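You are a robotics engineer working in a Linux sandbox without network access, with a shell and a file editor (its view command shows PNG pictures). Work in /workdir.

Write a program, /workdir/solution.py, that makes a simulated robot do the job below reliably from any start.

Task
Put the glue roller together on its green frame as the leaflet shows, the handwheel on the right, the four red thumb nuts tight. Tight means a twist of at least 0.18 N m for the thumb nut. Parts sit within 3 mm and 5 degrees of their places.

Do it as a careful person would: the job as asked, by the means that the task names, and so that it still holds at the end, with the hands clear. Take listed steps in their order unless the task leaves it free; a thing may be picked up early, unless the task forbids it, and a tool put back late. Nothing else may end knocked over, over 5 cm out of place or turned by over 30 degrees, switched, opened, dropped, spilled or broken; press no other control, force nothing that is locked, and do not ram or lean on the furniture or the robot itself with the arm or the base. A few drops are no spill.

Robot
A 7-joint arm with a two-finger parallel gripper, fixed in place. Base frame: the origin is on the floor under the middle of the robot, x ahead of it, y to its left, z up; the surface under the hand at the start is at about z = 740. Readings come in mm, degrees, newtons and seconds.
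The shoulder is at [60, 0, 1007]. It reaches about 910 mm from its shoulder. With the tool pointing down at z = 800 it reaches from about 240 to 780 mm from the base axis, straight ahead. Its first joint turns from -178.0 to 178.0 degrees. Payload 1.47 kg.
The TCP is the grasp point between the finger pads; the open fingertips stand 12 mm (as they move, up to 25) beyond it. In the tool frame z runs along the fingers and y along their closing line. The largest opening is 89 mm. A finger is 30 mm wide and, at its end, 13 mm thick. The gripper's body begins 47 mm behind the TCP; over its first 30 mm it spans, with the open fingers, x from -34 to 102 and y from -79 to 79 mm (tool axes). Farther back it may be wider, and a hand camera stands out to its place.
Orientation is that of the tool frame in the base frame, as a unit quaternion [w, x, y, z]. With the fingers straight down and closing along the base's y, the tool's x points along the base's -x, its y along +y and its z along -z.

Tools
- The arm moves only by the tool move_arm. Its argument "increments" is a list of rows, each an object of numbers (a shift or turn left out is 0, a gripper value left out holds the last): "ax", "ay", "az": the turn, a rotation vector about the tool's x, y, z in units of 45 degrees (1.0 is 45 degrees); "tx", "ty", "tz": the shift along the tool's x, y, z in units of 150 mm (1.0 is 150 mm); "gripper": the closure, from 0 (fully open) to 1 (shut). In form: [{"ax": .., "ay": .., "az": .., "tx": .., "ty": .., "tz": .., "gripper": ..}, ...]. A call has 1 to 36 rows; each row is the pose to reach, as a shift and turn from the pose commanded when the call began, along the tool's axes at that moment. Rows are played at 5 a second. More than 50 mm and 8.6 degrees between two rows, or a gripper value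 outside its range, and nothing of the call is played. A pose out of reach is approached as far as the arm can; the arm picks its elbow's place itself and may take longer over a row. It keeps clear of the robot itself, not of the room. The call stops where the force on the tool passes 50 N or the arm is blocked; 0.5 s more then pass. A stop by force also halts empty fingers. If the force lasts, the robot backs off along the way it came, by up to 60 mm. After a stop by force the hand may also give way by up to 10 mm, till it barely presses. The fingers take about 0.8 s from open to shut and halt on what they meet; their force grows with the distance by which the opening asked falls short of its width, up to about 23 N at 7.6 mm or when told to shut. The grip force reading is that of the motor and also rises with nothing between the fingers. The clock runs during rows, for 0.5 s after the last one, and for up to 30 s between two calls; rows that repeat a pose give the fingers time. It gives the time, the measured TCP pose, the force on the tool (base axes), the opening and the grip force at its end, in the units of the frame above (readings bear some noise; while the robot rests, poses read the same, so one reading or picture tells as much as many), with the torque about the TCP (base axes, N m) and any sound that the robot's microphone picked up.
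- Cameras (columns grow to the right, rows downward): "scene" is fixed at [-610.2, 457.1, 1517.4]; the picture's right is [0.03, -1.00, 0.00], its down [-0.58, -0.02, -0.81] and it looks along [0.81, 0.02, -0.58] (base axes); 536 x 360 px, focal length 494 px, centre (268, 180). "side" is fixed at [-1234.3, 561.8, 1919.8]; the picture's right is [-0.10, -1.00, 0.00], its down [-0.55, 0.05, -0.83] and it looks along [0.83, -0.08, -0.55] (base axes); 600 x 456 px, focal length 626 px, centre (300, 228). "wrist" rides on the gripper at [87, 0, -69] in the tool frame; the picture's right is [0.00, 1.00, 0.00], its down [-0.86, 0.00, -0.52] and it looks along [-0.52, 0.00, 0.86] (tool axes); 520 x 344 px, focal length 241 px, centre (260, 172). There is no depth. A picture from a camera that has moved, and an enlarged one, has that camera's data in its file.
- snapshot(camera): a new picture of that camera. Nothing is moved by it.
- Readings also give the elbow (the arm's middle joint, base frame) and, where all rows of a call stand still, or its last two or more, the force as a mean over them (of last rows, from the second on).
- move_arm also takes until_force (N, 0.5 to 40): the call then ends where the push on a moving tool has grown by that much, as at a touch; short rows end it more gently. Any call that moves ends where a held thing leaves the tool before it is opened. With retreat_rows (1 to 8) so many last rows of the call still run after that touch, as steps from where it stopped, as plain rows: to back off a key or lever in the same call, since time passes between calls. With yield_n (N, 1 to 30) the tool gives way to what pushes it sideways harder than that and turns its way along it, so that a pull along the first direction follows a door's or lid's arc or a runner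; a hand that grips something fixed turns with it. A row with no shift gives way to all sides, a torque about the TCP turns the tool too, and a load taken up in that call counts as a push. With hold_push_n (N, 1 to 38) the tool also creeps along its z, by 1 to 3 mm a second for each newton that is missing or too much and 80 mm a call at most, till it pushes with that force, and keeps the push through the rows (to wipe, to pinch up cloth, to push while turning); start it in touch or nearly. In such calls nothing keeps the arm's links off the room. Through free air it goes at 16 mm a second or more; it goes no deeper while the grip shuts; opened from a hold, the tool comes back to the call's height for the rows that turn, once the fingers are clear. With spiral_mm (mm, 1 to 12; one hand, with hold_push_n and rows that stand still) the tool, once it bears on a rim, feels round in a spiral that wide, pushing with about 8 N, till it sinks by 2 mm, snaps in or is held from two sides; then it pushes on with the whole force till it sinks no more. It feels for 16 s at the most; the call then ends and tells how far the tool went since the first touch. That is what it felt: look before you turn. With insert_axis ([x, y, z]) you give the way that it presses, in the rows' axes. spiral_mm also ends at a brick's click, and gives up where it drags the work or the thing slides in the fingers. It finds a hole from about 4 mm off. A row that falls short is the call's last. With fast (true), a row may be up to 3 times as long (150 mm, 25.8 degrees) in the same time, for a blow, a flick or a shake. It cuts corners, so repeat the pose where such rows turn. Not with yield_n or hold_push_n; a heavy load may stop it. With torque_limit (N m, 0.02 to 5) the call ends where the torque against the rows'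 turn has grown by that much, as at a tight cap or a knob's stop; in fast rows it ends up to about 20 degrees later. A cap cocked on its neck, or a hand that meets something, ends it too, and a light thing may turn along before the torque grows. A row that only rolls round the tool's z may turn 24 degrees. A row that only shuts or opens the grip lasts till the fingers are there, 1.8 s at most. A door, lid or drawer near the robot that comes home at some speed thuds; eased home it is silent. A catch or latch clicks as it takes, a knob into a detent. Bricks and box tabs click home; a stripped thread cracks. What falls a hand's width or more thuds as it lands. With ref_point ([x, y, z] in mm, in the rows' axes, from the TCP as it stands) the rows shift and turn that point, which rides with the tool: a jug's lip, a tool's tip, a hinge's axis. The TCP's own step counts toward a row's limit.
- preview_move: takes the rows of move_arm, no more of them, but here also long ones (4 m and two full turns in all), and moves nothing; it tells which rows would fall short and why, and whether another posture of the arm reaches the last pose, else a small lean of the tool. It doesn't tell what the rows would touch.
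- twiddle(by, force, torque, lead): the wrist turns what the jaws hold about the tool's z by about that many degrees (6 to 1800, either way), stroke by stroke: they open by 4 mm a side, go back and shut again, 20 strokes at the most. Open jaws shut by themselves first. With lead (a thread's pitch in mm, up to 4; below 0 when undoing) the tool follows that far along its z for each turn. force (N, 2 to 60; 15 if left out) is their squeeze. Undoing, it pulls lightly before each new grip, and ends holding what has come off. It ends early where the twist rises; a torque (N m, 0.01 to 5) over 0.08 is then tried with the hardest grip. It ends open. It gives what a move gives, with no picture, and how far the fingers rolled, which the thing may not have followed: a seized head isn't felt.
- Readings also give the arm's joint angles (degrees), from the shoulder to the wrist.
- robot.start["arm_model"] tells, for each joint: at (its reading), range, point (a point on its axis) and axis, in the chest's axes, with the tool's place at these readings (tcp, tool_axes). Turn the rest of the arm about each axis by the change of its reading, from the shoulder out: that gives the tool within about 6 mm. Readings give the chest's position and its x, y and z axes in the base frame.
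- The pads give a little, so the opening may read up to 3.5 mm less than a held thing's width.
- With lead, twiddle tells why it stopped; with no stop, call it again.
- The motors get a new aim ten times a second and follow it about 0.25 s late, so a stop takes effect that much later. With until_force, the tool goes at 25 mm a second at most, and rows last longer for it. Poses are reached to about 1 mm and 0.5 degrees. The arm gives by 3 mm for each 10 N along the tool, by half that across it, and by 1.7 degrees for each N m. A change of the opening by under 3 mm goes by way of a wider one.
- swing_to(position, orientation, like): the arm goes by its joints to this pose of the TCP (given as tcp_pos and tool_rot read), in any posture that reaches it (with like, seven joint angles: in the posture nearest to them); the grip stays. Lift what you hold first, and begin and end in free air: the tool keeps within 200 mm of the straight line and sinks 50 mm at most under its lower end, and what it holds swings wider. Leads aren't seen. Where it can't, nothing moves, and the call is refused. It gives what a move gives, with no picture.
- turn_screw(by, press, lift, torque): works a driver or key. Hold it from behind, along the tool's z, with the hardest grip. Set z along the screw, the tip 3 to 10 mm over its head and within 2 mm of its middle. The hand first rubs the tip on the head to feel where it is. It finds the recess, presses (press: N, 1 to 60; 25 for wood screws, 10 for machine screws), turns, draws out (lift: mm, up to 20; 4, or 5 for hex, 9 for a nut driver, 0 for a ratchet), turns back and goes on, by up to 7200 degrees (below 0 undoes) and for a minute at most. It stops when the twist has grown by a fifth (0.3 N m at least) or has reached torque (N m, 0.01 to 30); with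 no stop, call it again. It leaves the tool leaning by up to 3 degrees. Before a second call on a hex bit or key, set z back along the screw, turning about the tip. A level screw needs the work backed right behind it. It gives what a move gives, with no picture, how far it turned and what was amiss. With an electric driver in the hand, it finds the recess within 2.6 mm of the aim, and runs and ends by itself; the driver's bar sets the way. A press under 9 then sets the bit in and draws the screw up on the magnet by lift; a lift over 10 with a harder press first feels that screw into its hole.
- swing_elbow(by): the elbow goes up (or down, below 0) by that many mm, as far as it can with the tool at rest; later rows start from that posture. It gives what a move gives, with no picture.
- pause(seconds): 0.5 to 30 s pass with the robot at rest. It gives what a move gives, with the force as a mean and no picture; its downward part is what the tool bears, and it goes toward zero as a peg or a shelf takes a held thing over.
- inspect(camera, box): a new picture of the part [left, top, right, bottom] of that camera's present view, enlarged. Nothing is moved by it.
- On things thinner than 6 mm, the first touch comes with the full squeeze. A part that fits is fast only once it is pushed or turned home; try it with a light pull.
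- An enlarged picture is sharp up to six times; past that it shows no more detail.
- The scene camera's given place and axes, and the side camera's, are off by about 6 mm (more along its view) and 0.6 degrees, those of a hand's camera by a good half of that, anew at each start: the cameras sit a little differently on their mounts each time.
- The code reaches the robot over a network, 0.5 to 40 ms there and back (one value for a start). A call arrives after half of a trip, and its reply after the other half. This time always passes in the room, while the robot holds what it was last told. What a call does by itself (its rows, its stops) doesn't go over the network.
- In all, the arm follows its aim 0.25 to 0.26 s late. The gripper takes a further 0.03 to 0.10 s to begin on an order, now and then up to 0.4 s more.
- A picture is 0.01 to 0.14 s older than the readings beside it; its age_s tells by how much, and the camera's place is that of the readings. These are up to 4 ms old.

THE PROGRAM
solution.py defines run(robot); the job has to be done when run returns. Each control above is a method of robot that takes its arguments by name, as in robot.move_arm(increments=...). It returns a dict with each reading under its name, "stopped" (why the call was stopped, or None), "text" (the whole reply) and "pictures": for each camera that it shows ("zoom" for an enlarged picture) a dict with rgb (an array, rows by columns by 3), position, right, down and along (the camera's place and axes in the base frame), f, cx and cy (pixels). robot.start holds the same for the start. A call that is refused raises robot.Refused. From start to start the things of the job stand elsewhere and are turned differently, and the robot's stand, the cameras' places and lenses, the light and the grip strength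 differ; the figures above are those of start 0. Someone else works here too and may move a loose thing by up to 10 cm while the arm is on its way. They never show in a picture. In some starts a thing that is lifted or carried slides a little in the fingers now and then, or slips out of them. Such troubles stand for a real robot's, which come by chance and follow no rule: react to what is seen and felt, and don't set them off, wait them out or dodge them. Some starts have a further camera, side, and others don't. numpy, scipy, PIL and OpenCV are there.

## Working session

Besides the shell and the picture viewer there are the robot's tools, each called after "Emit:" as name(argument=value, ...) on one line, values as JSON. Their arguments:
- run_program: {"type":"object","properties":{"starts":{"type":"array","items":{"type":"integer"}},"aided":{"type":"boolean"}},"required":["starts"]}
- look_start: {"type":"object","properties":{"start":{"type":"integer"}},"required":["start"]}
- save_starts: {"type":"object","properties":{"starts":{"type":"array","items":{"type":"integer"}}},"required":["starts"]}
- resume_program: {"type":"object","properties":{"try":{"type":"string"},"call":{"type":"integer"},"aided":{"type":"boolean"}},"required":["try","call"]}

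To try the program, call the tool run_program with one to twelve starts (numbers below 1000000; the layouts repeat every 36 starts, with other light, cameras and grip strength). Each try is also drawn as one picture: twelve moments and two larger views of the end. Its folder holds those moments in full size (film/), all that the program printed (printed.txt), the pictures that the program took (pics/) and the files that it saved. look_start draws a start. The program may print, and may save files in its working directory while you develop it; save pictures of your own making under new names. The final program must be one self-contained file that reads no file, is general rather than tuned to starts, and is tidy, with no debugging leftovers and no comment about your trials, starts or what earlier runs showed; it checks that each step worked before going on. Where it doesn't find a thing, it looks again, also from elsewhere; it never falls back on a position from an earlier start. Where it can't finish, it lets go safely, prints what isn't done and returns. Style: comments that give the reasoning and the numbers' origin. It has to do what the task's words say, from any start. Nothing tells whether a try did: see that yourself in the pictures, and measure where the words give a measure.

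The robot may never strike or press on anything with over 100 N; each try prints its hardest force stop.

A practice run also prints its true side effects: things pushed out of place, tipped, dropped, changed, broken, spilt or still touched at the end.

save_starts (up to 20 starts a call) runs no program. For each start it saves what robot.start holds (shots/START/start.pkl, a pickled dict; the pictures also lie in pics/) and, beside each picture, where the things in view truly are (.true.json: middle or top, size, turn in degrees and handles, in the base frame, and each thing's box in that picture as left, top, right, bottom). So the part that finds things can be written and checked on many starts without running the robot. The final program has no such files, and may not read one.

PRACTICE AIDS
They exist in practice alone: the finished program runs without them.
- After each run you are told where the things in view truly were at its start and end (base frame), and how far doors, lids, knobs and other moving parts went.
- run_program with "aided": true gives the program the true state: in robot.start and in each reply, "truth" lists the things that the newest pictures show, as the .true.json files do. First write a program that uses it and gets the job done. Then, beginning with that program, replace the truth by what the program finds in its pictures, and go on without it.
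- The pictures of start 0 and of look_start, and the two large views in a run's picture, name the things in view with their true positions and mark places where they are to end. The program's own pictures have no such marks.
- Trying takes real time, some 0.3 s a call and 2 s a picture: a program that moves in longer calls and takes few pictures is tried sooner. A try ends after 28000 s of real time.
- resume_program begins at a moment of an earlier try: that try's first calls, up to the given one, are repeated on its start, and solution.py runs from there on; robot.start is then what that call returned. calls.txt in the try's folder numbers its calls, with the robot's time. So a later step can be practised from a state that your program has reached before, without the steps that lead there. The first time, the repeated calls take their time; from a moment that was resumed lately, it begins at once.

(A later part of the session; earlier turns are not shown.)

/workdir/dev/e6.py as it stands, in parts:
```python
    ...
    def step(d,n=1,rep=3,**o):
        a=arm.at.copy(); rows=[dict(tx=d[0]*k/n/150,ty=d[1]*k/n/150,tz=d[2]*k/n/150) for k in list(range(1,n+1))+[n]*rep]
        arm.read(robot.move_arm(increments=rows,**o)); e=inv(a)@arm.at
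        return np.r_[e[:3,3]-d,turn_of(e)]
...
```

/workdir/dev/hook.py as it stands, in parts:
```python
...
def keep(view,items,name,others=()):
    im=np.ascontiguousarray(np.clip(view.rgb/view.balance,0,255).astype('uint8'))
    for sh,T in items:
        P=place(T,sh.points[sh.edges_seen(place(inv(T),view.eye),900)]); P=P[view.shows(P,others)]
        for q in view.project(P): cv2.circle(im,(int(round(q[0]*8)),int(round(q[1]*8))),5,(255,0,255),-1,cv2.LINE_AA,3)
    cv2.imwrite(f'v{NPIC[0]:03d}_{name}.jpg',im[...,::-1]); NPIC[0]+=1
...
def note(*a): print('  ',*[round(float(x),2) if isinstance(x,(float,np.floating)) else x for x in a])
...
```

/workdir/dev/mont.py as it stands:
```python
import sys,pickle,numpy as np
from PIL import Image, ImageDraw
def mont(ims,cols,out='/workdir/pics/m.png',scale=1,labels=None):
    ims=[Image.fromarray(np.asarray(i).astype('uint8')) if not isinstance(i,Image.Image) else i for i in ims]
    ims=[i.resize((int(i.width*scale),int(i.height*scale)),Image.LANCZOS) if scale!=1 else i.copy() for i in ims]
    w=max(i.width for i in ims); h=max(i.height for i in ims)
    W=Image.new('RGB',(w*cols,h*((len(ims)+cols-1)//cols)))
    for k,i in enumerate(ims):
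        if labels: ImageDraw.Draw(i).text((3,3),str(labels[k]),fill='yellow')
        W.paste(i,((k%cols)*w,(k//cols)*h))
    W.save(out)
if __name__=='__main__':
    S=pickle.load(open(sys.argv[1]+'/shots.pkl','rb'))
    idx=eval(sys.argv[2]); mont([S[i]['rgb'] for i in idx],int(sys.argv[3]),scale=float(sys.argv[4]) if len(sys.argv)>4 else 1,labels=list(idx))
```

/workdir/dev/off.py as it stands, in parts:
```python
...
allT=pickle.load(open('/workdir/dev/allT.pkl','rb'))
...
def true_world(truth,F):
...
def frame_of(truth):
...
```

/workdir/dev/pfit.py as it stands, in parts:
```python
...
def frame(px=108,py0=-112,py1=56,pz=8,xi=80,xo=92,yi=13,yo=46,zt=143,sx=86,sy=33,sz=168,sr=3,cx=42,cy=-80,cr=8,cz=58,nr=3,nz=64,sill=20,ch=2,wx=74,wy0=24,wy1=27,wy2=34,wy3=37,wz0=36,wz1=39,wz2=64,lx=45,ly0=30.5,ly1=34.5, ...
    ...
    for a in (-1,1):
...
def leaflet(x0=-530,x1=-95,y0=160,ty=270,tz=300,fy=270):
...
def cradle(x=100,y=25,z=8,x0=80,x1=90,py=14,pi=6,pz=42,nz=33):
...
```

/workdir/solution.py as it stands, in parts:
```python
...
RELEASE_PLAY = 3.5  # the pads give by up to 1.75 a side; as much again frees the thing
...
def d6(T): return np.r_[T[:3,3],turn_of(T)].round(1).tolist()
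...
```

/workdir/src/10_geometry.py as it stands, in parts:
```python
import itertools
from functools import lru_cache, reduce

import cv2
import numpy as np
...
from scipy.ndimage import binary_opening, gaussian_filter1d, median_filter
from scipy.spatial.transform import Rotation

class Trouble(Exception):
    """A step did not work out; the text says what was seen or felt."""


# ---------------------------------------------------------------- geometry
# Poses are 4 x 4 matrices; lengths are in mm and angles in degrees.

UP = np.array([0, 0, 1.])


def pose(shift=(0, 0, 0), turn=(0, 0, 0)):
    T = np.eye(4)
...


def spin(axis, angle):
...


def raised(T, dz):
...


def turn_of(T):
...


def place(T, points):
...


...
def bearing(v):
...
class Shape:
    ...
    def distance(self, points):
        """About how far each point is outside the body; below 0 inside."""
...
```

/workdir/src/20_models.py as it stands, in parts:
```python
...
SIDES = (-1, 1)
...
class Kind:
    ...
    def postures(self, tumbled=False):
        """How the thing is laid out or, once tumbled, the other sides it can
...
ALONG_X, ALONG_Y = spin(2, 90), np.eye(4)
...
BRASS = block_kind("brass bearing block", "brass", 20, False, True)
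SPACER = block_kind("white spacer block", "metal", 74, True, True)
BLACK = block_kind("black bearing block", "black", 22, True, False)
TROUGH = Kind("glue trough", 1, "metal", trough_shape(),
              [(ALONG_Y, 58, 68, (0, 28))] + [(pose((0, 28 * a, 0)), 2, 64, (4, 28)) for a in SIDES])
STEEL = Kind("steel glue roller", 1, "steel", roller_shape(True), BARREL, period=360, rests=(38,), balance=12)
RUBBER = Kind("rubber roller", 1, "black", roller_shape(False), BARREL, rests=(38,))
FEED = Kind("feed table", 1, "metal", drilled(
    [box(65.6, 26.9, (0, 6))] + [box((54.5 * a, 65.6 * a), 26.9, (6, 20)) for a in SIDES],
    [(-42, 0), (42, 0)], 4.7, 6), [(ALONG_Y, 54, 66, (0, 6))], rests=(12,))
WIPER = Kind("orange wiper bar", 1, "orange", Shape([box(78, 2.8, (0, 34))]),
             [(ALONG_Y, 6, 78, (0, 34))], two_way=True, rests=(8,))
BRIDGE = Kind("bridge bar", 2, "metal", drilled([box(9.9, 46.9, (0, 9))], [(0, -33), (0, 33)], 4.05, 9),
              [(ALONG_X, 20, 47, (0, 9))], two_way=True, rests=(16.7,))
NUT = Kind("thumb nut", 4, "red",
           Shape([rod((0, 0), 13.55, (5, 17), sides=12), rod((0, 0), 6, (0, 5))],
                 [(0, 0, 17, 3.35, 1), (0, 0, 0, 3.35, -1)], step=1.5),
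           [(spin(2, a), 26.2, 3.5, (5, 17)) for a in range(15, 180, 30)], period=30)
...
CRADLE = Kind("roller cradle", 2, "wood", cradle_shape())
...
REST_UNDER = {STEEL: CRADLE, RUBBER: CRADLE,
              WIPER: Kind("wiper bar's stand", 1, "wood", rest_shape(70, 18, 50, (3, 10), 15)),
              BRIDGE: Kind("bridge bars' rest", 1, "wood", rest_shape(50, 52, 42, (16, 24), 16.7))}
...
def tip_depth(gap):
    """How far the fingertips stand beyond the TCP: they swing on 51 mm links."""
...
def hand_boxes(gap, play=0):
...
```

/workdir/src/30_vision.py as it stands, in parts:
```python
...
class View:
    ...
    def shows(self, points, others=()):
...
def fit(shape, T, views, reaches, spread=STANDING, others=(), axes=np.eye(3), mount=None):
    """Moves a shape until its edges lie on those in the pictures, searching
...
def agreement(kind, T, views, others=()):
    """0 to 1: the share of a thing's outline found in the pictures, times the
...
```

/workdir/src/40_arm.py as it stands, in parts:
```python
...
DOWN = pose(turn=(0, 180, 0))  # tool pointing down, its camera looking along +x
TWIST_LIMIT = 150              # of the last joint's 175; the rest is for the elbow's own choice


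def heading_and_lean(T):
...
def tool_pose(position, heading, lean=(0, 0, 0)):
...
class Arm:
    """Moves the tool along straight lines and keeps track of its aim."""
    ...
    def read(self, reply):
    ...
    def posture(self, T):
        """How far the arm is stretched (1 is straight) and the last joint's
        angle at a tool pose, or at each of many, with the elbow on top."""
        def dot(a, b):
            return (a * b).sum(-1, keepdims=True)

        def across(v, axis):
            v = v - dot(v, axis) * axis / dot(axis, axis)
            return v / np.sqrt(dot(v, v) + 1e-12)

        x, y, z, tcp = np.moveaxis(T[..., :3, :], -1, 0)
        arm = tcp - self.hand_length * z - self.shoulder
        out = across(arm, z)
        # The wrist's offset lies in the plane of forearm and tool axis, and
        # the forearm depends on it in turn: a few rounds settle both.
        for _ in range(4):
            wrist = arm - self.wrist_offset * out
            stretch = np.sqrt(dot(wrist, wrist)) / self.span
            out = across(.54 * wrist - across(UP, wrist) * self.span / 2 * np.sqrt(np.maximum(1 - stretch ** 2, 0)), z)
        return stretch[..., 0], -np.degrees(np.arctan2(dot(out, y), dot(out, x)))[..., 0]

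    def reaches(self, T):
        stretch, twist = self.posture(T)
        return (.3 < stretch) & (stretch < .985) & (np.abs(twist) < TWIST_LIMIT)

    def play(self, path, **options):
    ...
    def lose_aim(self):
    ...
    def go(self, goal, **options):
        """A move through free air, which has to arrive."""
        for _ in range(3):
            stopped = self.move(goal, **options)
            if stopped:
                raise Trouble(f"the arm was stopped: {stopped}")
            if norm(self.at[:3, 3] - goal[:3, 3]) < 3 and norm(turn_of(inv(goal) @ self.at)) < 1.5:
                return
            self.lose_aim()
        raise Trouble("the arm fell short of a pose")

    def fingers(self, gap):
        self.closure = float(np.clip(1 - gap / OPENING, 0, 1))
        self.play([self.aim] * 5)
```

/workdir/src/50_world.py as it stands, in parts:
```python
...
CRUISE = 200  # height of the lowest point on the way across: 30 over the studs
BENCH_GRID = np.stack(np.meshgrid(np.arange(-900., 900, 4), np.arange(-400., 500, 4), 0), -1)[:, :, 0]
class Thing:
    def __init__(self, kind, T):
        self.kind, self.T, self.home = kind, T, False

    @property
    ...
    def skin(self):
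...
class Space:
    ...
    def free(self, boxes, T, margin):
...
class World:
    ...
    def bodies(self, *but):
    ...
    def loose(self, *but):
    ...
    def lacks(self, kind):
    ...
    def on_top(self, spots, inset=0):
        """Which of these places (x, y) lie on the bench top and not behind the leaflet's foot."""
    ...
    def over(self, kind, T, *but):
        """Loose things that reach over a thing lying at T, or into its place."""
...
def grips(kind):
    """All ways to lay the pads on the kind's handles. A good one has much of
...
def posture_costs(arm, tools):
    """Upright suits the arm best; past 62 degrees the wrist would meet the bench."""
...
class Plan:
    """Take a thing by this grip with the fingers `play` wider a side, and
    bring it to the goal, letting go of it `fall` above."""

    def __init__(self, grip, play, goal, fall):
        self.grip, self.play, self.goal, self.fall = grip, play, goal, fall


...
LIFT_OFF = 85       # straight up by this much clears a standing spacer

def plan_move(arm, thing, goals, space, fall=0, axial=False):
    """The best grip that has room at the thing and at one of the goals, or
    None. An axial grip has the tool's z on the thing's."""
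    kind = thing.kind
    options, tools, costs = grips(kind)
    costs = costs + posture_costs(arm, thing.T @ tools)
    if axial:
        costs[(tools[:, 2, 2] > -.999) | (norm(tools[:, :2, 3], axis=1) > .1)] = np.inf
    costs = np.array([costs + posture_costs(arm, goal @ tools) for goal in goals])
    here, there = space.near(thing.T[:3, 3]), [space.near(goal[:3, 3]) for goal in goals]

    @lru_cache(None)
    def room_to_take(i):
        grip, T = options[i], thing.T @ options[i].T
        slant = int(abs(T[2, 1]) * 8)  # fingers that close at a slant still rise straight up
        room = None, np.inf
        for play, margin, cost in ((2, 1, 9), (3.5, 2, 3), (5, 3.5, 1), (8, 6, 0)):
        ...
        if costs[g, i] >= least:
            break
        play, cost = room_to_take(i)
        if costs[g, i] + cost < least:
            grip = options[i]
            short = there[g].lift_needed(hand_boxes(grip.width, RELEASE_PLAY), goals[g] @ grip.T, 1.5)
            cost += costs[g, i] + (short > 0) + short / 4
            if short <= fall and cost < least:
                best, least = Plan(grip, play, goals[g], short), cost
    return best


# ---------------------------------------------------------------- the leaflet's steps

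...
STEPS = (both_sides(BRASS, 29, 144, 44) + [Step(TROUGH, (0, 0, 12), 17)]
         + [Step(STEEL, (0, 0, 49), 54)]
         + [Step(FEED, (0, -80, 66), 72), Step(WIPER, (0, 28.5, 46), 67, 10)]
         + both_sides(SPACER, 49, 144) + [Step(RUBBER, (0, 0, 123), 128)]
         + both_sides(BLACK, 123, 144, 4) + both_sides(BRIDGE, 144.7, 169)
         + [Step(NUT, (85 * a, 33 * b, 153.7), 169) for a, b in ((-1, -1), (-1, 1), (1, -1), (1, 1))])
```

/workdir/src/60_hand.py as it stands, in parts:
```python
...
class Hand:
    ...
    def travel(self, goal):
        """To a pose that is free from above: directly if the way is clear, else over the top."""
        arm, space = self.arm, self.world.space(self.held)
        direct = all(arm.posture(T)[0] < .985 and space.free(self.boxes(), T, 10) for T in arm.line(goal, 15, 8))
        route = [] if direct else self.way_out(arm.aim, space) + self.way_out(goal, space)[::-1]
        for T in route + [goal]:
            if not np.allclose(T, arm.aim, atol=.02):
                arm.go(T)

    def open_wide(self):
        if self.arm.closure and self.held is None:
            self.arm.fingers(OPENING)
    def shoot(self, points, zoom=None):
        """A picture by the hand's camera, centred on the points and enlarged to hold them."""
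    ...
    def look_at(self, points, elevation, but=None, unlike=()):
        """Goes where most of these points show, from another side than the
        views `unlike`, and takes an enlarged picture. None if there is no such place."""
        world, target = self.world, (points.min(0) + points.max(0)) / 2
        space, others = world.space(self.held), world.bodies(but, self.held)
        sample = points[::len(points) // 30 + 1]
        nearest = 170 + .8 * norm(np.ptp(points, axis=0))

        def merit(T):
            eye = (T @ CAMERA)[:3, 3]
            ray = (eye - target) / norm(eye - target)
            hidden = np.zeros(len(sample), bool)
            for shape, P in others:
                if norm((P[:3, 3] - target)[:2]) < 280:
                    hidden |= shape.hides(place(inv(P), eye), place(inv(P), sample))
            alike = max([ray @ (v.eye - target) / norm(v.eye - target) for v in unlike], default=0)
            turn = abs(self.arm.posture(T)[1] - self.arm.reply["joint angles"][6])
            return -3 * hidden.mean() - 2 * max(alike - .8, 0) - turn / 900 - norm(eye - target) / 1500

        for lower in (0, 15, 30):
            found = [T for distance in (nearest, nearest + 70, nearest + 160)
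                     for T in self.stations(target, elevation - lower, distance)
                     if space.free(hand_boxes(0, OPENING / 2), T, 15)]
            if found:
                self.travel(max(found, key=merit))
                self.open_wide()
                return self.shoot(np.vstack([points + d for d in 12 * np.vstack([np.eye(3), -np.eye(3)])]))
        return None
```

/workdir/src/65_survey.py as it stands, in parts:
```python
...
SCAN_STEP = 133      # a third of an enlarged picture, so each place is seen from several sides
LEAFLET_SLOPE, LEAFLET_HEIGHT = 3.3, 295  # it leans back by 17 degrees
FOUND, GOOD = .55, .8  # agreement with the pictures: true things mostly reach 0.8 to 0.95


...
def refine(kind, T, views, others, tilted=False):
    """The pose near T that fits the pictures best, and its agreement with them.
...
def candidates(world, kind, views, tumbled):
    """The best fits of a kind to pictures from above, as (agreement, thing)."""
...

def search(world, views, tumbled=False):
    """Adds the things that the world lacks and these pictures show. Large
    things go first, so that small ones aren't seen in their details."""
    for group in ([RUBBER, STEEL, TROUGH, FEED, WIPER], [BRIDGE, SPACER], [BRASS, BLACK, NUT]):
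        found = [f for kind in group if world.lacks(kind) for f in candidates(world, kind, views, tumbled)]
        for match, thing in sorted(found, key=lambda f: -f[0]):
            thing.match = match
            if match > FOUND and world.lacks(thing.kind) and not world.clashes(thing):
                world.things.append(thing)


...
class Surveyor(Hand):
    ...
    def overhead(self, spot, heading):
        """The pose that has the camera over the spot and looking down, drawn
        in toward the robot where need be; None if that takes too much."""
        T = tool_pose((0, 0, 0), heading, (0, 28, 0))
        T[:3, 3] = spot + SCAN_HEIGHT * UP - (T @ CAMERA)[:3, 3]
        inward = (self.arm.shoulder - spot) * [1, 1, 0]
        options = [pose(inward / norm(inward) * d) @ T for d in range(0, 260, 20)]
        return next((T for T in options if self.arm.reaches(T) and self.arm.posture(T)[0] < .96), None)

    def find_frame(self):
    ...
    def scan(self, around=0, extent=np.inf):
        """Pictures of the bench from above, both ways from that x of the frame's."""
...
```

```bash
cd /workdir && python3 - <<'EOF'
p='src/40_arm.py'; s=open(p).read()
s=s.replace('''TWIST_LIMIT = 150              # of the last joint's 175; the rest is for the elbow's own choice
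''','''TWIST_LIMIT = 150              # of the last joint's 175; the rest is for the elbow's own choice
ELBOW_ROOM = 160               # behind the shoulder: the robot's stand is that wide, a wall may be next
''')
s=s.replace('''        """How far the arm is stretched (1 is straight) and the last joint's
        angle at a tool pose, or at each of many, with the elbow on top."""''','''        """At a tool pose, or at each of many, with the elbow on top: how far
        the arm is stretched (1 is straight), the last joint's angle, and how
        far the elbow stands out behind the shoulder."""''')
s=s.replace('''            out = across(.54 * wrist - across(UP, wrist) * self.span / 2 * np.sqrt(np.maximum(1 - stretch ** 2, 0)), z)
        return stretch[..., 0], -np.degrees(np.arctan2(dot(out, y), dot(out, x)))[..., 0]

    def reaches(self, T):
        stretch, twist = self.posture(T)
        return (.3 < stretch) & (stretch < .985) & (np.abs(twist) < TWIST_LIMIT)
''','''            elbow = .46 * wrist + across(UP, wrist) * self.span / 2 * np.sqrt(np.maximum(1 - stretch ** 2, 0))
            out = across(wrist - elbow, z)
        twist = -np.degrees(np.arctan2(dot(out, y), dot(out, x)))
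        return stretch[..., 0], twist[..., 0], -dot(elbow, across(wrist, UP))[..., 0]

    def reaches(self, T):
        stretch, twist, behind = self.posture(T)
        return (.3 < stretch) & (stretch < .985) & (np.abs(twist) < TWIST_LIMIT) & (behind < ELBOW_ROOM)
''')
s=s.replace('''            if norm(self.at[:3, 3] - goal[:3, 3]) < 3 and norm(turn_of(inv(goal) @ self.at)) < 1.5:
                return
            self.lose_aim()
        raise Trouble("the arm fell short of a pose")
''','''            if norm(self.at[:3, 3] - goal[:3, 3]) < 3 and norm(turn_of(inv(goal) @ self.at)) < 1.5:
                return
            self.lose_aim()
        raise Trouble("the arm fell short of a pose")

    def elbow_aside(self):
        wrist = self.at[:3, 3] - self.hand_length * self.at[:3, 2] - self.shoulder
        return abs(np.cross(UP, wrist) @ (self.reply["elbow"] - self.shoulder)) / norm(wrist[:2])

    def raise_elbow(self):
        """Left to itself the elbow drifts to the side, toward the room."""
        if self.elbow_aside() > 70:
            self.read(self.robot.swing_elbow(by=100))
            self.lose_aim()
''')
open(p,'w').write(s)

p='src/60_hand.py'; s=open(p).read()
s=s.replace('''        for T in route + [goal]:
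            if not np.allclose(T, arm.aim, atol=.02):
                arm.go(T)
''','''        for T in route + [goal]:
            if not np.allclose(T, arm.aim, atol=.02):
                arm.go(T)
                if T[2, 3] > self.world.level + CRUISE:
                    arm.raise_elbow()
''')
open(p,'w').write(s)

p='src/65_survey.py'; s=open(p).read()
s=s.replace('''        """The pose that has the camera over the spot and looking down, drawn
        in toward the robot where need be; None if that takes too much."""''','''        """The pose that has the camera over the spot and looking down, shifted
        in or out as far as the arm needs to be at ease; None if that takes too much."""''')
s=s.replace('''        options = [pose(inward / norm(inward) * d) @ T for d in range(0, 260, 20)]
        return next((T for T in options if self.arm.reaches(T) and self.arm.posture(T)[0] < .96), None)
''','''        for d in sorted(range(-200, 260, 20), key=abs):
            shifted = pose(inward / norm(inward) * d) @ T
            stretch, _, behind = self.arm.posture(shifted)
            if self.arm.reaches(shifted) and stretch < .96 and behind < ELBOW_ROOM - 40:
                return shifted
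        return None
''')
s+='''
    def check_around(self, spot, but=None):
        """Looks whether the loose things round a spot are still where they
        were, since someone else works here too, and finds any that are not."""
        world, view = self.world, self.shoot(spot, 1)
        gone = []
        for thing in world.loose(self.held, but):
            others = world.bodies(thing, self.held)
            if norm((thing.middle - spot)[:2]) < 230 and view.shows(thing.skin, others).mean() > .5:
                shape = thing.kind.shape
                seen = fit(shape, thing.T, [view], (3, 2), (2, 2, .1, .1, .1, 2), others)
                match = agreement(thing.kind, seen, [view], others)
                if match is not None and match < GONE:
                    note('gone', thing.kind.name, match); keep(view, [thing.body], 'gone', others)
                    gone.append(thing)
        if gone:
            raise Lost(gone, f"the {gone[0].kind.name} is no longer where it was seen")

    def examine(self, thing):
        """Measures where a thing lies from close by, from above and at a slant."""
        world, others = self.world, self.world.bodies(thing)
        views = [self.look_at(thing.skin, 85, thing)]
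        self.check_around(thing.middle, thing)
        views.append(self.look_at(thing.skin, 58, thing, views))
        match, T = refine(thing.kind, thing.T, views, others, tilted=True)
        note('examined', thing.kind.name, d6(inv(thing.T) @ T), match); keep(views[1], [(thing.kind.shape, T)], 'examine', others)
        if match < FOUND:
            raise Lost([thing], f"the {thing.kind.name} is not where it was seen")
        thing.T = T
        thing.T, thing.examined = raised(T, max(world.level - thing.skin[:, 2].min(), 0)), True
        if thing.kind is FEED:  # small parts may peep out from under it
            search(world, views[:1])

    def find_again(self, kinds, near):
        """Looks for lost things round where they were, then all over the bench;
        each time first for standing ones, then for ones that have tumbled."""
        world, x = self.world, place(inv(self.world.frame.T), near)[0]
        wanted = {kind: world.lacks(kind) - n for kind, n in kinds.items()}
        for extent in (SCAN_STEP + 1, np.inf):
            views = self.scan(x, extent)
            for tumbled in (False, True):
                search(world, views, [kind for kind in wanted if tumbled])
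                if all(world.lacks(kind) <= n for kind, n in wanted.items()):
                    return
'''
s=s.replace('''def search(world, views, tumbled=False):
    """Adds the things that the world lacks and these pictures show. Large
    things go first, so that small ones aren't seen in their details."""
    for group in ([RUBBER, STEEL, TROUGH, FEED, WIPER], [BRIDGE, SPACER], [BRASS, BLACK, NUT]):
        found = [f for kind in group if world.lacks(kind) for f in candidates(world, kind, views, tumbled)]
''','''def search(world, views, tumbled=()):
    """Adds the things that the world lacks and these pictures show; the kinds in
    `tumbled` may lie on any side. Large things go first, so that small ones
    aren't seen in their details."""
    for group in ([RUBBER, STEEL, TROUGH, FEED, WIPER], [BRIDGE, SPACER], [BRASS, BLACK, NUT]):
        found = [f for kind in group if world.lacks(kind) for f in candidates(world, kind, views, kind in tumbled)]
''')
s=s.replace('''FOUND, GOOD = .55, .8  # agreement with the pictures: true things mostly reach 0.8 to 0.95
''','''GONE, FOUND, GOOD = .25, .55, .8  # agreement with the pictures: true things reach 0.8 to 0.95
''')
open(p,'w').write(s)

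p='src/10_geometry.py'; s=open(p).read()
s=s.replace('''    """A step did not work out; the text says what was seen or felt."""
''','''    """A step did not work out; the text says what was seen or felt."""


class Lost(Trouble):
    """These things are not where they were believed to be."""

    def __init__(self, things, text):
        super().__init__(text)
        self.things = things
''')
s=s.replace("from scipy.spatial.transform import Rotation","from scipy.spatial import cKDTree\nfrom scipy.spatial.transform import Rotation")
s=s.replace("import itertools\n","import itertools\nimport re\nfrom collections import Counter\n")
open(p,'w').write(s)

p='src/60_hand.py'; s=open(p).read()
s=s.replace('''views `unlike`, and takes an enlarged picture. None if there is no such place."""''','''views `unlike`, and takes an enlarged picture."""''')
s=s.replace('''        return None
''','''        raise Trouble("the camera can get to no place from which to look")
''')
open(p,'w').write(s)

p='src/50_world.py'; s=open(p).read()
s=s.replace('''        self.kind, self.T, self.home = kind, T, False
''','''        self.kind, self.T = kind, T
        self.examined = False  # measured from close by since it last moved
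        self.home = False      # seen on its seat
''')
s=s.replace('''    bring it to the goal, letting go of it `fall` above."""

    def __init__(self, grip, play, goal, fall):
        self.grip, self.play, self.goal, self.fall = grip, play, goal, fall
''','''    bring it to the goal."""

    def __init__(self, thing, grip, play, goal, cost):
        self.thing, self.grip, self.play, self.goal, self.cost = thing, grip, play, goal, cost
''')
s=s.replace("Plan(grip, play, goals[g], short), cost","Plan(thing, grip, play, goals[g], cost), cost")
a=s.index('# ---------------------------------------------------------------- the leaflet')
s=s[:a]+'''def free_places(arm, world, thing, postures):
    """Poses in which a thing may be put down: on bare bench, with room
    round it and within easy reach. A roller goes only on a cradle."""
    kind = thing.kind
    if REST_UNDER.get(kind) is CRADLE:
        goals = [raised(t.T, kind.rests[0]) @ spin(2, a) for t in world.things if t.kind is CRADLE for a in (0, 180)]
        return [T for T in goals if not world.over(kind, T, thing)]
    spots = place(world.frame.T, BENCH_GRID[::5, ::5].reshape(-1, 3))
    spots = spots[world.on_top(spots, kind.radius + 30) & (norm(spots - world.frame.T[:3, 3], axis=1) < 540)]
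    room = cKDTree(world.space().points[:, :2]).query(spots[:, :2])[0] - kind.radius
    stretch = arm.posture(np.array([tool_pose(p + LIFT_OFF * UP, 0) for p in spots]))[0]
    merit = np.minimum(room, 80) - 300 * np.maximum(np.abs(stretch - .65) - .15, 0)
    best = []
    for i in np.argsort(norm(spots - thing.middle, axis=1) / 40 - merit):
        if room[i] > 15 and len(best) < 3 and all(norm(spots[i] - p) > 80 for p in best):
            best.append(spots[i])
    return [pose(p, (0, 0, heading)) @ P for p in best for P in postures for heading in range(0, 360, 30)]


def upright(kind):
    return pose((0, 0, -kind.shape.low[2]))


def plan_aside(arm, world, thing):
    """A move to a free place that leaves the thing upright or, if it lies
    upside down, on its side at least."""
    kind, space = thing.kind, world.space(thing)
    plan = plan_move(arm, thing, free_places(arm, world, thing, [S for S in distinct_ups(kind)]), space)
    if plan is None and thing.T[2, 2] < -.5:
        sides = [P for P in kind.postures(True) if abs(P[2, 2]) < .5]
        plan = plan_move(arm, thing, free_places(arm, world, thing, sides), space)
    return plan


def distinct_ups(kind):
    return [upright(kind) @ S for S in kind.symmetries if S[0, 0] > .99]


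def plan_step(arm, world, step):
    """The next move toward a step: its part to the seat if that can be done
    at once, else whatever is in the way, or the part itself, to a free place.
    Returns the plan and whether it ends on the seat."""
    kind, seat = step.kind, world.frame.T @ pose(step.seat)
    goals = [seat @ S for S in kind.symmetries]
    parts = [t for t in world.loose() if t.kind is kind]
    in_seat = world.over(kind, seat)
    covers = {t: [o for o in world.over(kind, t.T, t) + in_seat if o is not t] for t in parts}
    ready = sorted((t for t in parts if not covers[t]), key=lambda t: not t.examined)

    def direct(thing, *without):
        return plan_move(arm, thing, goals, world.space(thing, *without), step.fall, kind is NUT)

    for thing in ready:
        if plan := direct(thing):
            return plan, True
    neighbours = sorted(((np.min(other.kind.shape.distance(place(inv(other.T), t.skin))), id(other), other)
                         for t in ready for other in world.loose(t)))
    for thing in ready + sum(covers.values(), []) + [other for gap, _, other in neighbours if gap < 70]:
        if plan := plan_aside(arm, world, thing):
            return plan, False
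    raise Trouble(f"there is no room to take hold of the {kind.name}")


'''+s[a:]
s=s.replace("[S for S in distinct_ups(kind)]","uprights(kind)").replace('''def distinct_ups(kind):
    return [upright(kind) @ S for S in kind.symmetries if S[0, 0] > .99]


''','').replace('''def upright(kind):
    return pose((0, 0, -kind.shape.low[2]))
''','''def uprights(kind):
    """Standing on the bench; either way up, if that is the same."""
    return [S for S in kind.symmetries if S[0, 0] > .99]
''')
open(p,'w').write(s)
EOF
cat > dev/ptest.py <<'EOF'
exec(open('/workdir/dev/off.py').read())
class R: pass
for s in eval(sys.argv[1]):
    r=R(); r.start=pickle.load(open(f'shots/{s}/start.pkl','rb')); arm=Arm(r)
    F=frame_of(allT[s]); W=true_world(allT[s],F); out=[]; t0=time.time()
    W.leaflet[(BENCH_GRID[0,:,0]>-575)&(BENCH_GRID[0,:,0]<-140)]=158; W.top=np.array([[-620,620],[-160,270.]])
    for t in W.loose():
        if t.kind is FEED and t.T[2,3]>742: t.T[2,3]=757.5
    for st in STEPS:
        if not [t for t in W.loose() if t.kind is st.kind]: continue
        for k in range(5):
            t=time.time()
            try: p,final=plan_step(arm,W,st)
            except Trouble as e:
                th=[t for t in W.loose() if t.kind is st.kind][0]; out.append(f'FAIL {st.kind.name[:5]} at {place(inv(F),th.middle)[:2].round()}'); th.T=F@pose(st.seat); th.home=True; break
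            th=p.thing; T=th.T@p.grip.T; T2=p.goal@p.grip.T
            if not final or p.cost>14 or len(sys.argv)>2: out.append(f"{st.kind.name[:5]}:{'seat' if final else 'park '+th.kind.name[:5]} {place(inv(F),th.middle)[:2].round().astype(int)}->{place(inv(F),p.goal[:3,3])[:2].round().astype(int)} c{p.cost:.0f} p{p.play} w{p.grip.width:.0f} l{np.degrees(np.arccos(-T[2,2])):.0f} {time.time()-t:.0f}s")
            th.T=p.goal
            if final: th.home=True; break
        else: out.append('LOOP')
    print(s,f'{time.time()-t0:.0f}s',' | '.join(out),flush=True)
EOF
export OMP_NUM_THREADS=1 OPENBLAS_NUM_THREADS=1; (timeout 550 python3 dev/ptest.py "range(0,36,2)" > /tmp/o1 2>&1 & timeout 550 python3 dev/ptest.py "range(1,36,2)" > /tmp/o2 2>&1; wait); cat /tmp/o1 /tmp/o2
```

```text
/workdir/dev/ptest.py:17: RuntimeWarning: invalid value encountered in arccos
  if not final or p.cost>14 or len(sys.argv)>2: out.append(f"{st.kind.name[:5]}:{'seat' if final else 'park '+th.kind.name[:5]} {place(inv(F),th.middle)[:2].round().astype(int)}->{place(inv(F),p.goal[:3,3])[:2].round().astype(int)} c{p.cost:.0f} p{p.play} w{p.grip.width:.0f} l{np.degrees(np.arccos(-T[2,2])):.0f} {time.time()-t:.0f}s")
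0 19s brass:seat [171   0]->[-85   0] c16 p8 w20 l0 3s | brass:seat [195 178]->[85  0] c15 p8 w20 lnan 2s | black:seat [-44  79]->[85  0] c23 p2 w20 l50 4s
2 14s brass:seat [228  93]->[-85   0] c16 p8 w20 l0 3s | brass:seat [  -5 -130]->[85  0] c20 p8 w20 l10 2s | black:park black [19 81]->[ 520 -100] c11 p5 w34 lnan 5s | thumb:park thumb [155 -44]->[220  40] c8 p8 w26 l0 1s | thumb:park thumb [ 19 237]->[ 180 -100] c12 p8 w26 l30 1s
4 8s brass:seat [-101 -134]->[-85   0] c20 p8 w20 l10 2s | brass:seat [ 300 -101]->[85  0] c15 p8 w20 l0 2s
6 6s brass:seat [383 200]->[-85   0] c15 p8 w20 l0 1s | brass:seat [ 61 187]->[85  0] c15 p8 w20 l0 2s
8 7s brass:seat [ -31 -149]->[-85   0] c15 p8 w20 lnan 2s | brass:seat [259 -83]->[85  0] c15 p8 w20 l0 1s | thumb:park thumb [147  47]->[180 160] c9 p5 w26 l0 1s
10 5s brass:seat [196   6]->[-85   0] c20 p8 w20 l10 2s | brass:seat [439 214]->[85  0] c15 p8 w20 l0 1s
12 6s brass:seat [ -32 -144]->[-85   0] c16 p5 w20 l0 2s | brass:park brass [ 57 228]->[540   0] c10 p5 w34 l30 1s | brass:seat [540   0]->[85  0] c15 p8 w20 lnan 1s
14 6s brass:seat [243  25]->[-85   0] c15 p8 w20 l0 2s | brass:seat [257 155]->[85  0] c15 p8 w20 l0 1s
16 9s brass:seat [16 78]->[-85   0] c21 p3.5 w20 l0 1s | brass:seat [  1 206]->[85  0] c16 p5 w20 l0 1s | glue :park glue  [-228   80]->[500 160] c8 p5 w58 l20 3s | feed :seat [ 395 -130]->[  0 -80] c29 p8 w54 l40 1s
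18 5s brass:seat [ 250 -112]->[-85   0] c15 p8 w20 l0 1s | brass:seat [-62 172]->[85  0] c16 p5 w20 l0 1s
20 8s brass:seat [475  -7]->[-85   0] c26 p8 w20 l50 2s | brass:seat [452 126]->[85  0] c15 p8 w20 lnan 1s | black:seat [ -16 -148]->[85  0] c25 p2 w20 l40 2s
22 10s brass:seat [ 252 -121]->[-85   0] c15 p8 w20 l0 1s | brass:seat [323 204]->[85  0] c27 p8 w20 l40 2s | steel:park white [128  -6]->[-480  -20] c5 p8 w34 l10 1s | thumb:park thumb [126  50]->[-480  -20] c14 p3.5 w26 l10 3s
24 13s brass:seat [191  79]->[-85   0] c15 p8 w20 l0 2s | brass:seat [-38 194]->[85  0] c15 p8 w20 lnan 1s | glue :park glue  [-268  108]->[-500  -40] c5 p8 w2 l0 7s
26 12s brass:seat [199 220]->[-85   0] c27 p8 w20 l40 1s | brass:seat [246 -26]->[85  0] c15 p8 w20 l0 1s | glue :park glue  [ 11 201]->[500 100] c7 p8 w2 l20 5s | thumb:park thumb [165 142]->[240 -40] c7 p8 w26 l0 1s
28 8s brass:seat [ 54 182]->[-85   0] c16 p5 w20 l0 1s | brass:seat [117  95]->[85  0] c27 p8 w20 l40 2s | thumb:park thumb [159   5]->[540   0] c8 p8 w26 l0 1s
30 12s brass:seat [259 -94]->[-85   0] c15 p8 w20 l0 2s | brass:seat [342 226]->[85  0] c27 p8 w20 l40 1s | steel:park feed  [167   7]->[500 140] c10 p3.5 w54 l0 1s | black:park black [13 89]->[220 -60] c8 p5 w34 l10 4s
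32 8s brass:seat [292 143]->[-85   0] c18 p3.5 w20 l0 1s | brass:seat [ 152 -137]->[85  0] c15 p8 w20 l0 2s | thumb:park thumb [144 -18]->[240 -80] c11 p8 w26 l10 2s
34 9s brass:seat [217 -22]->[-85   0] c15 p8 w20 lnan 2s | brass:seat [ -60 -142]->[85  0] c18 p3.5 w20 lnan 2s | black:park black [  21 -149]->[240 -40] c5 p8 w34 l0 2s
1 19s brass:seat [192   9]->[-85   0] c15 p8 w20 l0 3s | brass:seat [-138   -4]->[85  0] c18 p3.5 w20 l0 3s
3 8s brass:seat [110  78]->[-85   0] c23 p3.5 w20 l60 3s | brass:seat [  72 -147]->[85  0] c16 p5 w20 l0 3s
5 6s brass:seat [-117 -147]->[-85   0] c16 p5 w20 l0 2s | brass:seat [ 150 -122]->[85  0] c15 p8 w20 l0 2s
/workdir/dev/ptest.py:17: RuntimeWarning: invalid value encountered in arccos
  if not final or p.cost>14 or len(sys.argv)>2: out.append(f"{st.kind.name[:5]}:{'seat' if final else 'park '+th.kind.name[:5]} {place(inv(F),th.middle)[:2].round().astype(int)}->{place(inv(F),p.goal[:3,3])[:2].round().astype(int)} c{p.cost:.0f} p{p.play} w{p.grip.width:.0f} l{np.degrees(np.arccos(-T[2,2])):.0f} {time.time()-t:.0f}s")
7 16s brass:seat [ 223 -111]->[-85   0] c15 p8 w20 l0 4s | brass:park brass [ -78 -132]->[ 280 -100] c8 p8 w34 l20 2s | brass:seat [ 280 -100]->[85  0] c15 p8 w20 lnan 1s | glue :park glue  [-262  104]->[-500  -40] c5 p8 w2 l0 6s
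9 5s brass:seat [ -98 -133]->[-85   0] c20 p8 w20 l10 2s | brass:seat [170 173]->[85  0] c15 p8 w20 l0 1s
11 22s brass:seat [247 218]->[-85   0] c27 p8 w20 l40 1s | brass:seat [ 289 -125]->[85  0] c15 p8 w20 l0 1s | glue :park glue  [-368   90]->[-500  -40] c16 p3.5 w2 l30 2s | glue :park glue  [-500  -40]->[500 120] c7 p8 w58 l20 3s | glue :park glue  [500 120]->[-500  -40] c7 p8 w58 l20 5s | glue :park glue  [-500  -40]->[500 120] c7 p8 w58 l20 3s | glue :park glue  [500 120]->[-500  -40] c7 p8 w58 l20 5s | LOOP | black:seat [313 220]->[85  0] c23 p8 w34 l30 0s | thumb:park thumb [128  90]->[220  40] c8 p8 w26 l0 1s | thumb:park thumb [163 150]->[240 -40] c9 p8 w26 l10 1s
13 6s brass:seat [139 -91]->[-85   0] c21 p5 w20 l10 2s | brass:seat [192 213]->[85  0] c28 p5 w20 l40 1s
15 9s brass:seat [117 114]->[-85   0] c15 p8 w20 l0 1s | brass:seat [ 71 162]->[85  0] c17 p5 w20 l0 1s | feed :park thumb [104 225]->[160  80] c10 p8 w26 l10 1s | feed :park bridg [335 100]->[540   0] c8 p5 w20 l0 1s | feed :park thumb [232 110]->[240  20] c7 p8 w26 l0 1s | FAIL feed  at [216. 217.] | thumb:park thumb [156   3]->[520 -60] c8 p8 w26 l0 1s
17 5s brass:seat [203 -97]->[-85   0] c15 p8 w20 lnan 2s | brass:seat [544  29]->[85  0] c15 p8 w20 l0 1s
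19 5s brass:seat [ 55 205]->[-85   0] c28 p5 w20 l40 1s | brass:seat [172 -18]->[85  0] c16 p5 w20 l0 1s
21 14s brass:seat [267 -65]->[-85   0] c15 p8 w20 lnan 1s | brass:seat [201 -75]->[85  0] c15 p8 w20 l0 1s | glue :park glue  [-203   99]->[-480   40] c5 p8 w2 l0 9s
23 6s brass:seat [ 40 189]->[-85   0] c15 p8 w20 l0 2s | brass:seat [-52 179]->[85  0] c16 p5 w20 lnan 2s
25 10s brass:seat [ 190 -104]->[-85   0] c15 p8 w20 l0 2s | brass:seat [112 150]->[85  0] c15 p8 w20 l0 1s | glue :park glue  [-247   82]->[500 120] c8 p8 w2 l10 4s | thumb:park thumb [165 196]->[520 -20] c9 p8 w26 l10 1s
27 8s brass:seat [157 116]->[-85   0] c15 p8 w20 l0 2s | brass:seat [165   0]->[85  0] c15 p8 w20 l0 1s | black:seat [ -33 -130]->[-85   0] c23 p8 w34 l30 2s | thumb:park thumb [ 22 230]->[220  40] c8 p5 w26 l0 1s
29 12s brass:seat [279 -12]->[-85   0] c16 p8 w20 lnan 4s | brass:park brass [-122  107]->[540   0] c14 p5 w34 l40 3s | brass:seat [540   0]->[85  0] c15 p8 w20 lnan 1s | thumb:park thumb [142 -33]->[200 100] c10 p8 w26 l10 2s
31 8s brass:seat [ 134 -107]->[-85   0] c19 p3.5 w20 l0 2s | brass:park brass [188 191]->[300 -20] c7 p8 w20 l20 1s | brass:seat [300 -20]->[85  0] c15 p8 w20 lnan 1s | thumb:park thumb [149  42]->[ 180 -100] c8 p8 w26 l0 1s
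33 11s brass:seat [196  94]->[-85   0] c15 p8 w20 l0 2s | brass:seat [-144   72]->[85  0] c24 p2 w20 l0 2s | glue :park glue  [-277   85]->[500 100] c11 p5 w2 l10 4s | thumb:park thumb [-21 181]->[520  80] c8 p8 w26 l0 1s
35 12s brass:seat [221 224]->[-85   0] c27 p8 w20 l40 1s | brass:seat [23 69]->[85  0] c21 p3.5 w20 l0 2s | glue :park glue  [-261   83]->[220 140] c9 p5 w58 l20 4s | thumb:park thumb [148  20]->[540   0] c10 p8 w26 l10 2s | thumb:park thumb [115  93]->[220  40] c9 p5 w26 l0 1s
```

```bash
cd /workdir && cat > /tmp/c.py <<'EOF'
exec(open('/workdir/dev/off.py').read())
for s in range(36):
    F=frame_of(allT[s]); W=true_world(allT[s],F)
    for t in W.loose():
        P=inv(F)@t.T
        if t.kind in (FEED,TROUGH) and P[1,3]>150 or t.kind is FEED and P[1,3]<-120: print(s,t.kind.name,P[:3,3].round(),round(bearing(P[:,0])))
for s in (11,15):
    F=frame_of(allT[s]); W=true_world(allT[s],F)
    print([(t.kind.name[:5],(inv(F)@t.T)[:2,3].round().astype(int).tolist()) for t in W.loose()])
EOF
python3 /tmp/c.py
```

```text
15 feed table [216. 217.   0.] -174
16 feed table [ 395. -130.    6.] -175
20 feed table [ 160. -120.    8.] 165
26 glue trough [ 11. 201.   0.] -34
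27 feed table [319. 211.   0.] -156
29 feed table [211. 186.   8.] -28
[('steel', [-280, -82]), ('rubbe', [-280, 5]), ('glue ', [-368, 90]), ('feed ', [476, -15]), ('orang', [0, 120]), ('brass', [247, 218]), ('white', [175, -26]), ('black', [235, -54]), ('bridg', [334, 99]), ('brass', [289, -125]), ('white', [206, -120]), ('black', [313, 220]), ('bridg', [385, 99]), ('thumb', [128, 90]), ('thumb', [237, 61]), ('thumb', [163, 150])]
[('steel', [-279, -81]), ('rubbe', [-280, 5]), ('glue ', [-244, 87]), ('feed ', [216, 217]), ('orang', [0, 120]), ('brass', [117, 114]), ('white', [169, -90]), ('black', [226, -72]), ('bridg', [335, 100]), ('brass', [71, 162]), ('white', [503, -96]), ('black', [318, -79]), ('bridg', [385, 99]), ('thumb', [156, 3]), ('thumb', [232, 110]), ('thumb', [104, 225])]
```

```bash
cd /workdir && python3 - <<'EOF'
p='src/20_models.py'; s=open(p).read()
s=s.replace('''    [(-42, 0), (42, 0)], 4.7, 6), [(ALONG_Y, 54, 66, (0, 6))], rests=(12,))''','''    [(-42, 0), (42, 0)], 4.7, 6),
    [(ALONG_Y, 54, 66, (0, 6))] + [(pose((60 * a, 0, 0)) @ ALONG_X, 11, 27, (8, 20)) for a in SIDES], rests=(12,))''')
open(p,'w').write(s)
p='src/50_world.py'; s=open(p).read()
s=s.replace('''def plan_move(arm, thing, goals, space, fall=0, axial=False):
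    """The best grip that has room at the thing and at one of the goals, or
    None. An axial grip has the tool's z on the thing's."""
    kind = thing.kind
    options, tools, costs = grips(kind)
    costs = costs + posture_costs(arm, thing.T @ tools)
    if axial:
        costs[(tools[:, 2, 2] > -.999) | (norm(tools[:, :2, 3], axis=1) > .1)] = np.inf
''','''def plan_move(arm, thing, goals, space, step=None):
    """The best grip that has room at the thing and at one of the goals, or None."""
    kind, fall = thing.kind, step.fall if step else 0
    options, tools, costs = grips(kind)
    costs = costs + posture_costs(arm, thing.T @ tools)
    if step:  # held by one wall, a thing droops too much to be fitted
        costs[np.abs((tools[:, :3, 1] * tools[:, :3, 3]).sum(1)) > 20] = np.inf
    if step and kind is NUT:  # the tool's z has to be the thread's axis
        costs[(tools[:, 2, 2] > -.999) | (norm(tools[:, :2, 3], axis=1) > .1)] = np.inf
''')
a=s.index('def plan_step('); b=s.index('# ---------------------------------------------------------------- the leaflet')
s=s[:a]+'''def plan_step(arm, world, step):
    """The next move toward a step: its part to the seat if that can be done
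    at once, else whatever is in the way, or the part itself, to a free place.
    Returns the plan and whether it ends on the seat."""
    kind, seat = step.kind, world.frame.T @ pose(step.seat)
    parts = sorted((t for t in world.loose() if t.kind is kind), key=lambda t: (not t.examined, -abs(t.T[2, 2])))
    covers = {t: world.over(kind, t.T, t) + world.over(kind, seat, t) for t in parts}
    bare = [t for t in parts if not covers[t]]

    def to_seat(thing, *without):
        return plan_move(arm, thing, [seat @ S for S in kind.symmetries], world.space(thing, *without), step)

    def gap(other):
        return min(kind.shape.distance(place(inv(T), other.skin)).min() for T in [seat] + [t.T for t in bare])

    for thing in bare:
        if plan := to_seat(thing):
            return plan, True
    for thing in bare:  # a fresh grip in a free place may do
        plan = plan_aside(arm, world, thing)
        if plan and (plan.goal[2, 2] < .5 or to_seat(Thing(kind, plan.goal), thing)):
            return plan, False
    # The hand needs about 130 mm round a thing. First try what alone is in its way.
    near = sorted((t for t in world.loose() if gap(t) < 130 and not t.aside), key=gap)
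    culprits = (other for other in near if any(other is not t and to_seat(t, other) for t in bare))
    for thing in itertools.chain(*covers.values(), culprits, near):
        if plan := plan_aside(arm, world, thing):
            return plan, False
    raise Trouble(f"there is no room to take hold of the {kind.name} and seat it")


'''+s[b:]
s=s.replace('''        self.home = False      # seen on its seat
''','''        self.aside = False     # put down in a free place
        self.home = False      # seen on its seat
''')
open(p,'w').write(s)
p='dev/ptest.py'; s=open(p).read()
s=s.replace("th.T=p.goal\n","th.T=p.goal; th.aside=True\n").replace("if not final or p.cost>14","if not final or p.cost>30").replace("np.arccos(-T[2,2])","np.arccos(min(1,-T[2,2]))")
open(p,'w').write(s)
EOF
export OMP_NUM_THREADS=1 OPENBLAS_NUM_THREADS=1; (timeout 550 python3 dev/ptest.py "[11,16,22,24,26,30]" > /tmp/o1 2>&1 & timeout 550 python3 dev/ptest.py "[15,27,29,7,35,33]" > /tmp/o2 2>&1; wait); cat /tmp/o1 /tmp/o2
```

```text
11 65s glue :park glue  [-368   90]->[-500  -40] c16 p3.5 w2 l30 10s | glue :park steel [-268  -82]->[-280  -80] c4 p8 w44 l0 14s | glue :park thumb [128  90]->[ 520 -100] c8 p8 w26 l0 13s | glue :park rubbe [-280    5]->[-280    5] c4 p8 w44 l0 9s | glue :park white [175 -26]->[ 300 -100] c3 p8 w20 l0 10s | LOOP | thumb:park thumb [163 150]->[240 -40] c9 p8 w26 l10 1s
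16 9s glue :park glue  [-228   80]->[500 160] c8 p5 w58 l20 3s
22 11s steel:park white [128  -6]->[-480  -20] c5 p8 w34 l10 1s | thumb:park thumb [126  50]->[-480  -20] c14 p3.5 w26 l10 3s
24 7s glue :park glue  [-268  108]->[-500  -40] c5 p8 w2 l0 2s
26 10s glue :park glue  [ 11 201]->[500 100] c7 p8 w2 l20 3s | thumb:park thumb [165 142]->[240 -40] c7 p8 w26 l0 1s
30 12s steel:park feed  [167   7]->[500 140] c9 p8 w11 l0 1s | black:park black [13 89]->[220 -60] c8 p5 w34 l10 4s
15 23s feed :park feed  [216 217]->[-500  -40] c12 p8 w11 l20 4s | feed :park feed  [-500  -40]->[500 100] c12 p8 w11 l20 0s | thumb:park thumb [156   3]->[520 -60] c8 p8 w26 l0 1s | thumb:park thumb [104 225]->[520 -60] c10 p8 w26 l10 1s
27 9s thumb:park thumb [ 22 230]->[220  40] c8 p5 w26 l0 1s
29 12s brass:park brass [-122  107]->[540   0] c14 p5 w34 l40 4s | thumb:park thumb [142 -33]->[200 100] c10 p8 w26 l10 2s
7 13s brass:park brass [ -78 -132]->[ 280 -100] c8 p8 w34 l20 4s | glue :park glue  [-262  104]->[-500  -40] c5 p8 w2 l0 1s
35 11s glue :park glue  [-261   83]->[220 140] c9 p5 w58 l20 2s | thumb:park thumb [148  20]->[540   0] c10 p8 w26 l10 2s | thumb:park thumb [115  93]->[220  40] c9 p5 w26 l0 1s
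33 11s glue :park glue  [-277   85]->[500 100] c11 p5 w2 l10 3s | thumb:park thumb [-21 181]->[520  80] c8 p8 w26 l0 1s
```

```bash
cd /workdir && cat > /tmp/c.py <<'EOF'
exec(open('/workdir/dev/off.py').read())
class R: pass
for s in (11,1):
    r=R(); r.start=pickle.load(open(f'shots/{s}/start.pkl','rb')); arm=Arm(r)
    F=frame_of(allT[s]); W=true_world(allT[s],F); W.things=[]
    opts,tools,costs=grips(TROUGH); G=F@pose((0,0,12)); sp=W.space(); n=0
    for i in np.argsort(costs):
        g=opts[i]; T=G@g.T
        if -T[2,2]>.45 and sp.free(hand_boxes(g.width,RELEASE_PLAY),T,1.5):
            L=inv(F)@T; print(s,g.width,round(g.cost,1),place(L,(0,0,tip_depth(g.width))).round(),L[:3,0].round(2),np.round(arm.posture(T),2),np.round(arm.posture(raised(T,85)),2)); n+=1
            if n>9: break
EOF
python3 /tmp/c.py
```

```text
11 58 3.8 [-13.   0.  17.] [-0.98  0.   -0.17] [   0.8   -68.14 -231.17] [   0.81  -70.02 -201.23]
11 58 3.8 [13.  0. 17.] [ 0.98 -0.   -0.17] [   0.76   88.91 -221.8 ] [   0.78   91.17 -187.77]
11 58 4.5 [-14.   0.  24.] [-0.98  0.   -0.17] [   0.8   -68.2  -228.77] [   0.82  -70.07 -199.31]
11 58 4.5 [14.  0. 24.] [ 0.98 -0.   -0.17] [   0.76   88.97 -218.83] [   0.78   91.23 -185.2 ]
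11 58 4.7 [-21.  -0.  21.] [-1. -0. -0.] [   0.78  -76.77 -224.71] [   0.8   -76.77 -193.27]
11 58 4.7 [21.  0. 21.] [ 1. -0. -0.] [   0.77   99.16 -220.59] [   0.79   99.16 -187.8 ]
11 58 4.8 [ 8.  0. 29.] [ 0.98 -0.   -0.17] [   0.76   89.74 -217.12] [   0.78   91.98 -183.92]
11 58 4.8 [-8.  0. 29.] [-0.98  0.   -0.17] [   0.8   -68.81 -226.04] [   0.82  -70.71 -196.61]
11 58 5.3 [28.  0. 21.] [ 1. -0. -0.] [   0.77   98.47 -220.05] [   0.79   98.47 -187.08]
11 58 5.3 [-28.  -0.  21.] [-1. -0. -0.] [   0.79  -76.1  -225.54] [   0.8   -76.1  -194.37]
1 58 3.8 [-13.  -0.  17.] [-0.98  0.   -0.17] [   0.56  -64.65 -151.03] [  0.58 -68.24 -91.71]
1 58 3.8 [13.  0. 17.] [ 0.98 -0.   -0.17] [   0.53   79.53 -144.83] [  0.55  83.99 -81.1 ]
1 58 4.5 [-14.  -0.  24.] [-0.98  0.   -0.17] [   0.56  -64.86 -146.08] [  0.58 -68.34 -87.68]
1 58 4.5 [14.  0. 24.] [ 0.98 -0.   -0.17] [   0.53   79.82 -139.31] [  0.55  84.11 -76.48]
1 58 4.7 [-21.  -0.  21.] [-1. -0. -0.] [   0.54  -78.72 -143.65] [  0.56 -78.72 -82.37]
1 58 4.7 [21. -0. 21.] [ 1. -0. -0.] [   0.53   95.64 -140.37] [  0.55  95.64 -77.65]
1 58 4.8 [ 8.  0. 29.] [ 0.98 -0.   -0.17] [   0.53   80.94 -135.59] [  0.55  85.14 -73.45]
1 58 4.8 [-8. -0. 29.] [-0.98  0.   -0.17] [   0.55  -65.78 -141.6 ] [  0.58 -69.25 -83.47]
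1 58 5.3 [28.  0. 21.] [ 1. -0. -0.] [   0.53   94.69 -140.04] [  0.55  94.69 -77.16]
1 58 5.3 [-28.  -0.  21.] [-1. -0. -0.] [   0.54  -77.8  -144.41] [  0.57 -77.8  -83.45]
```

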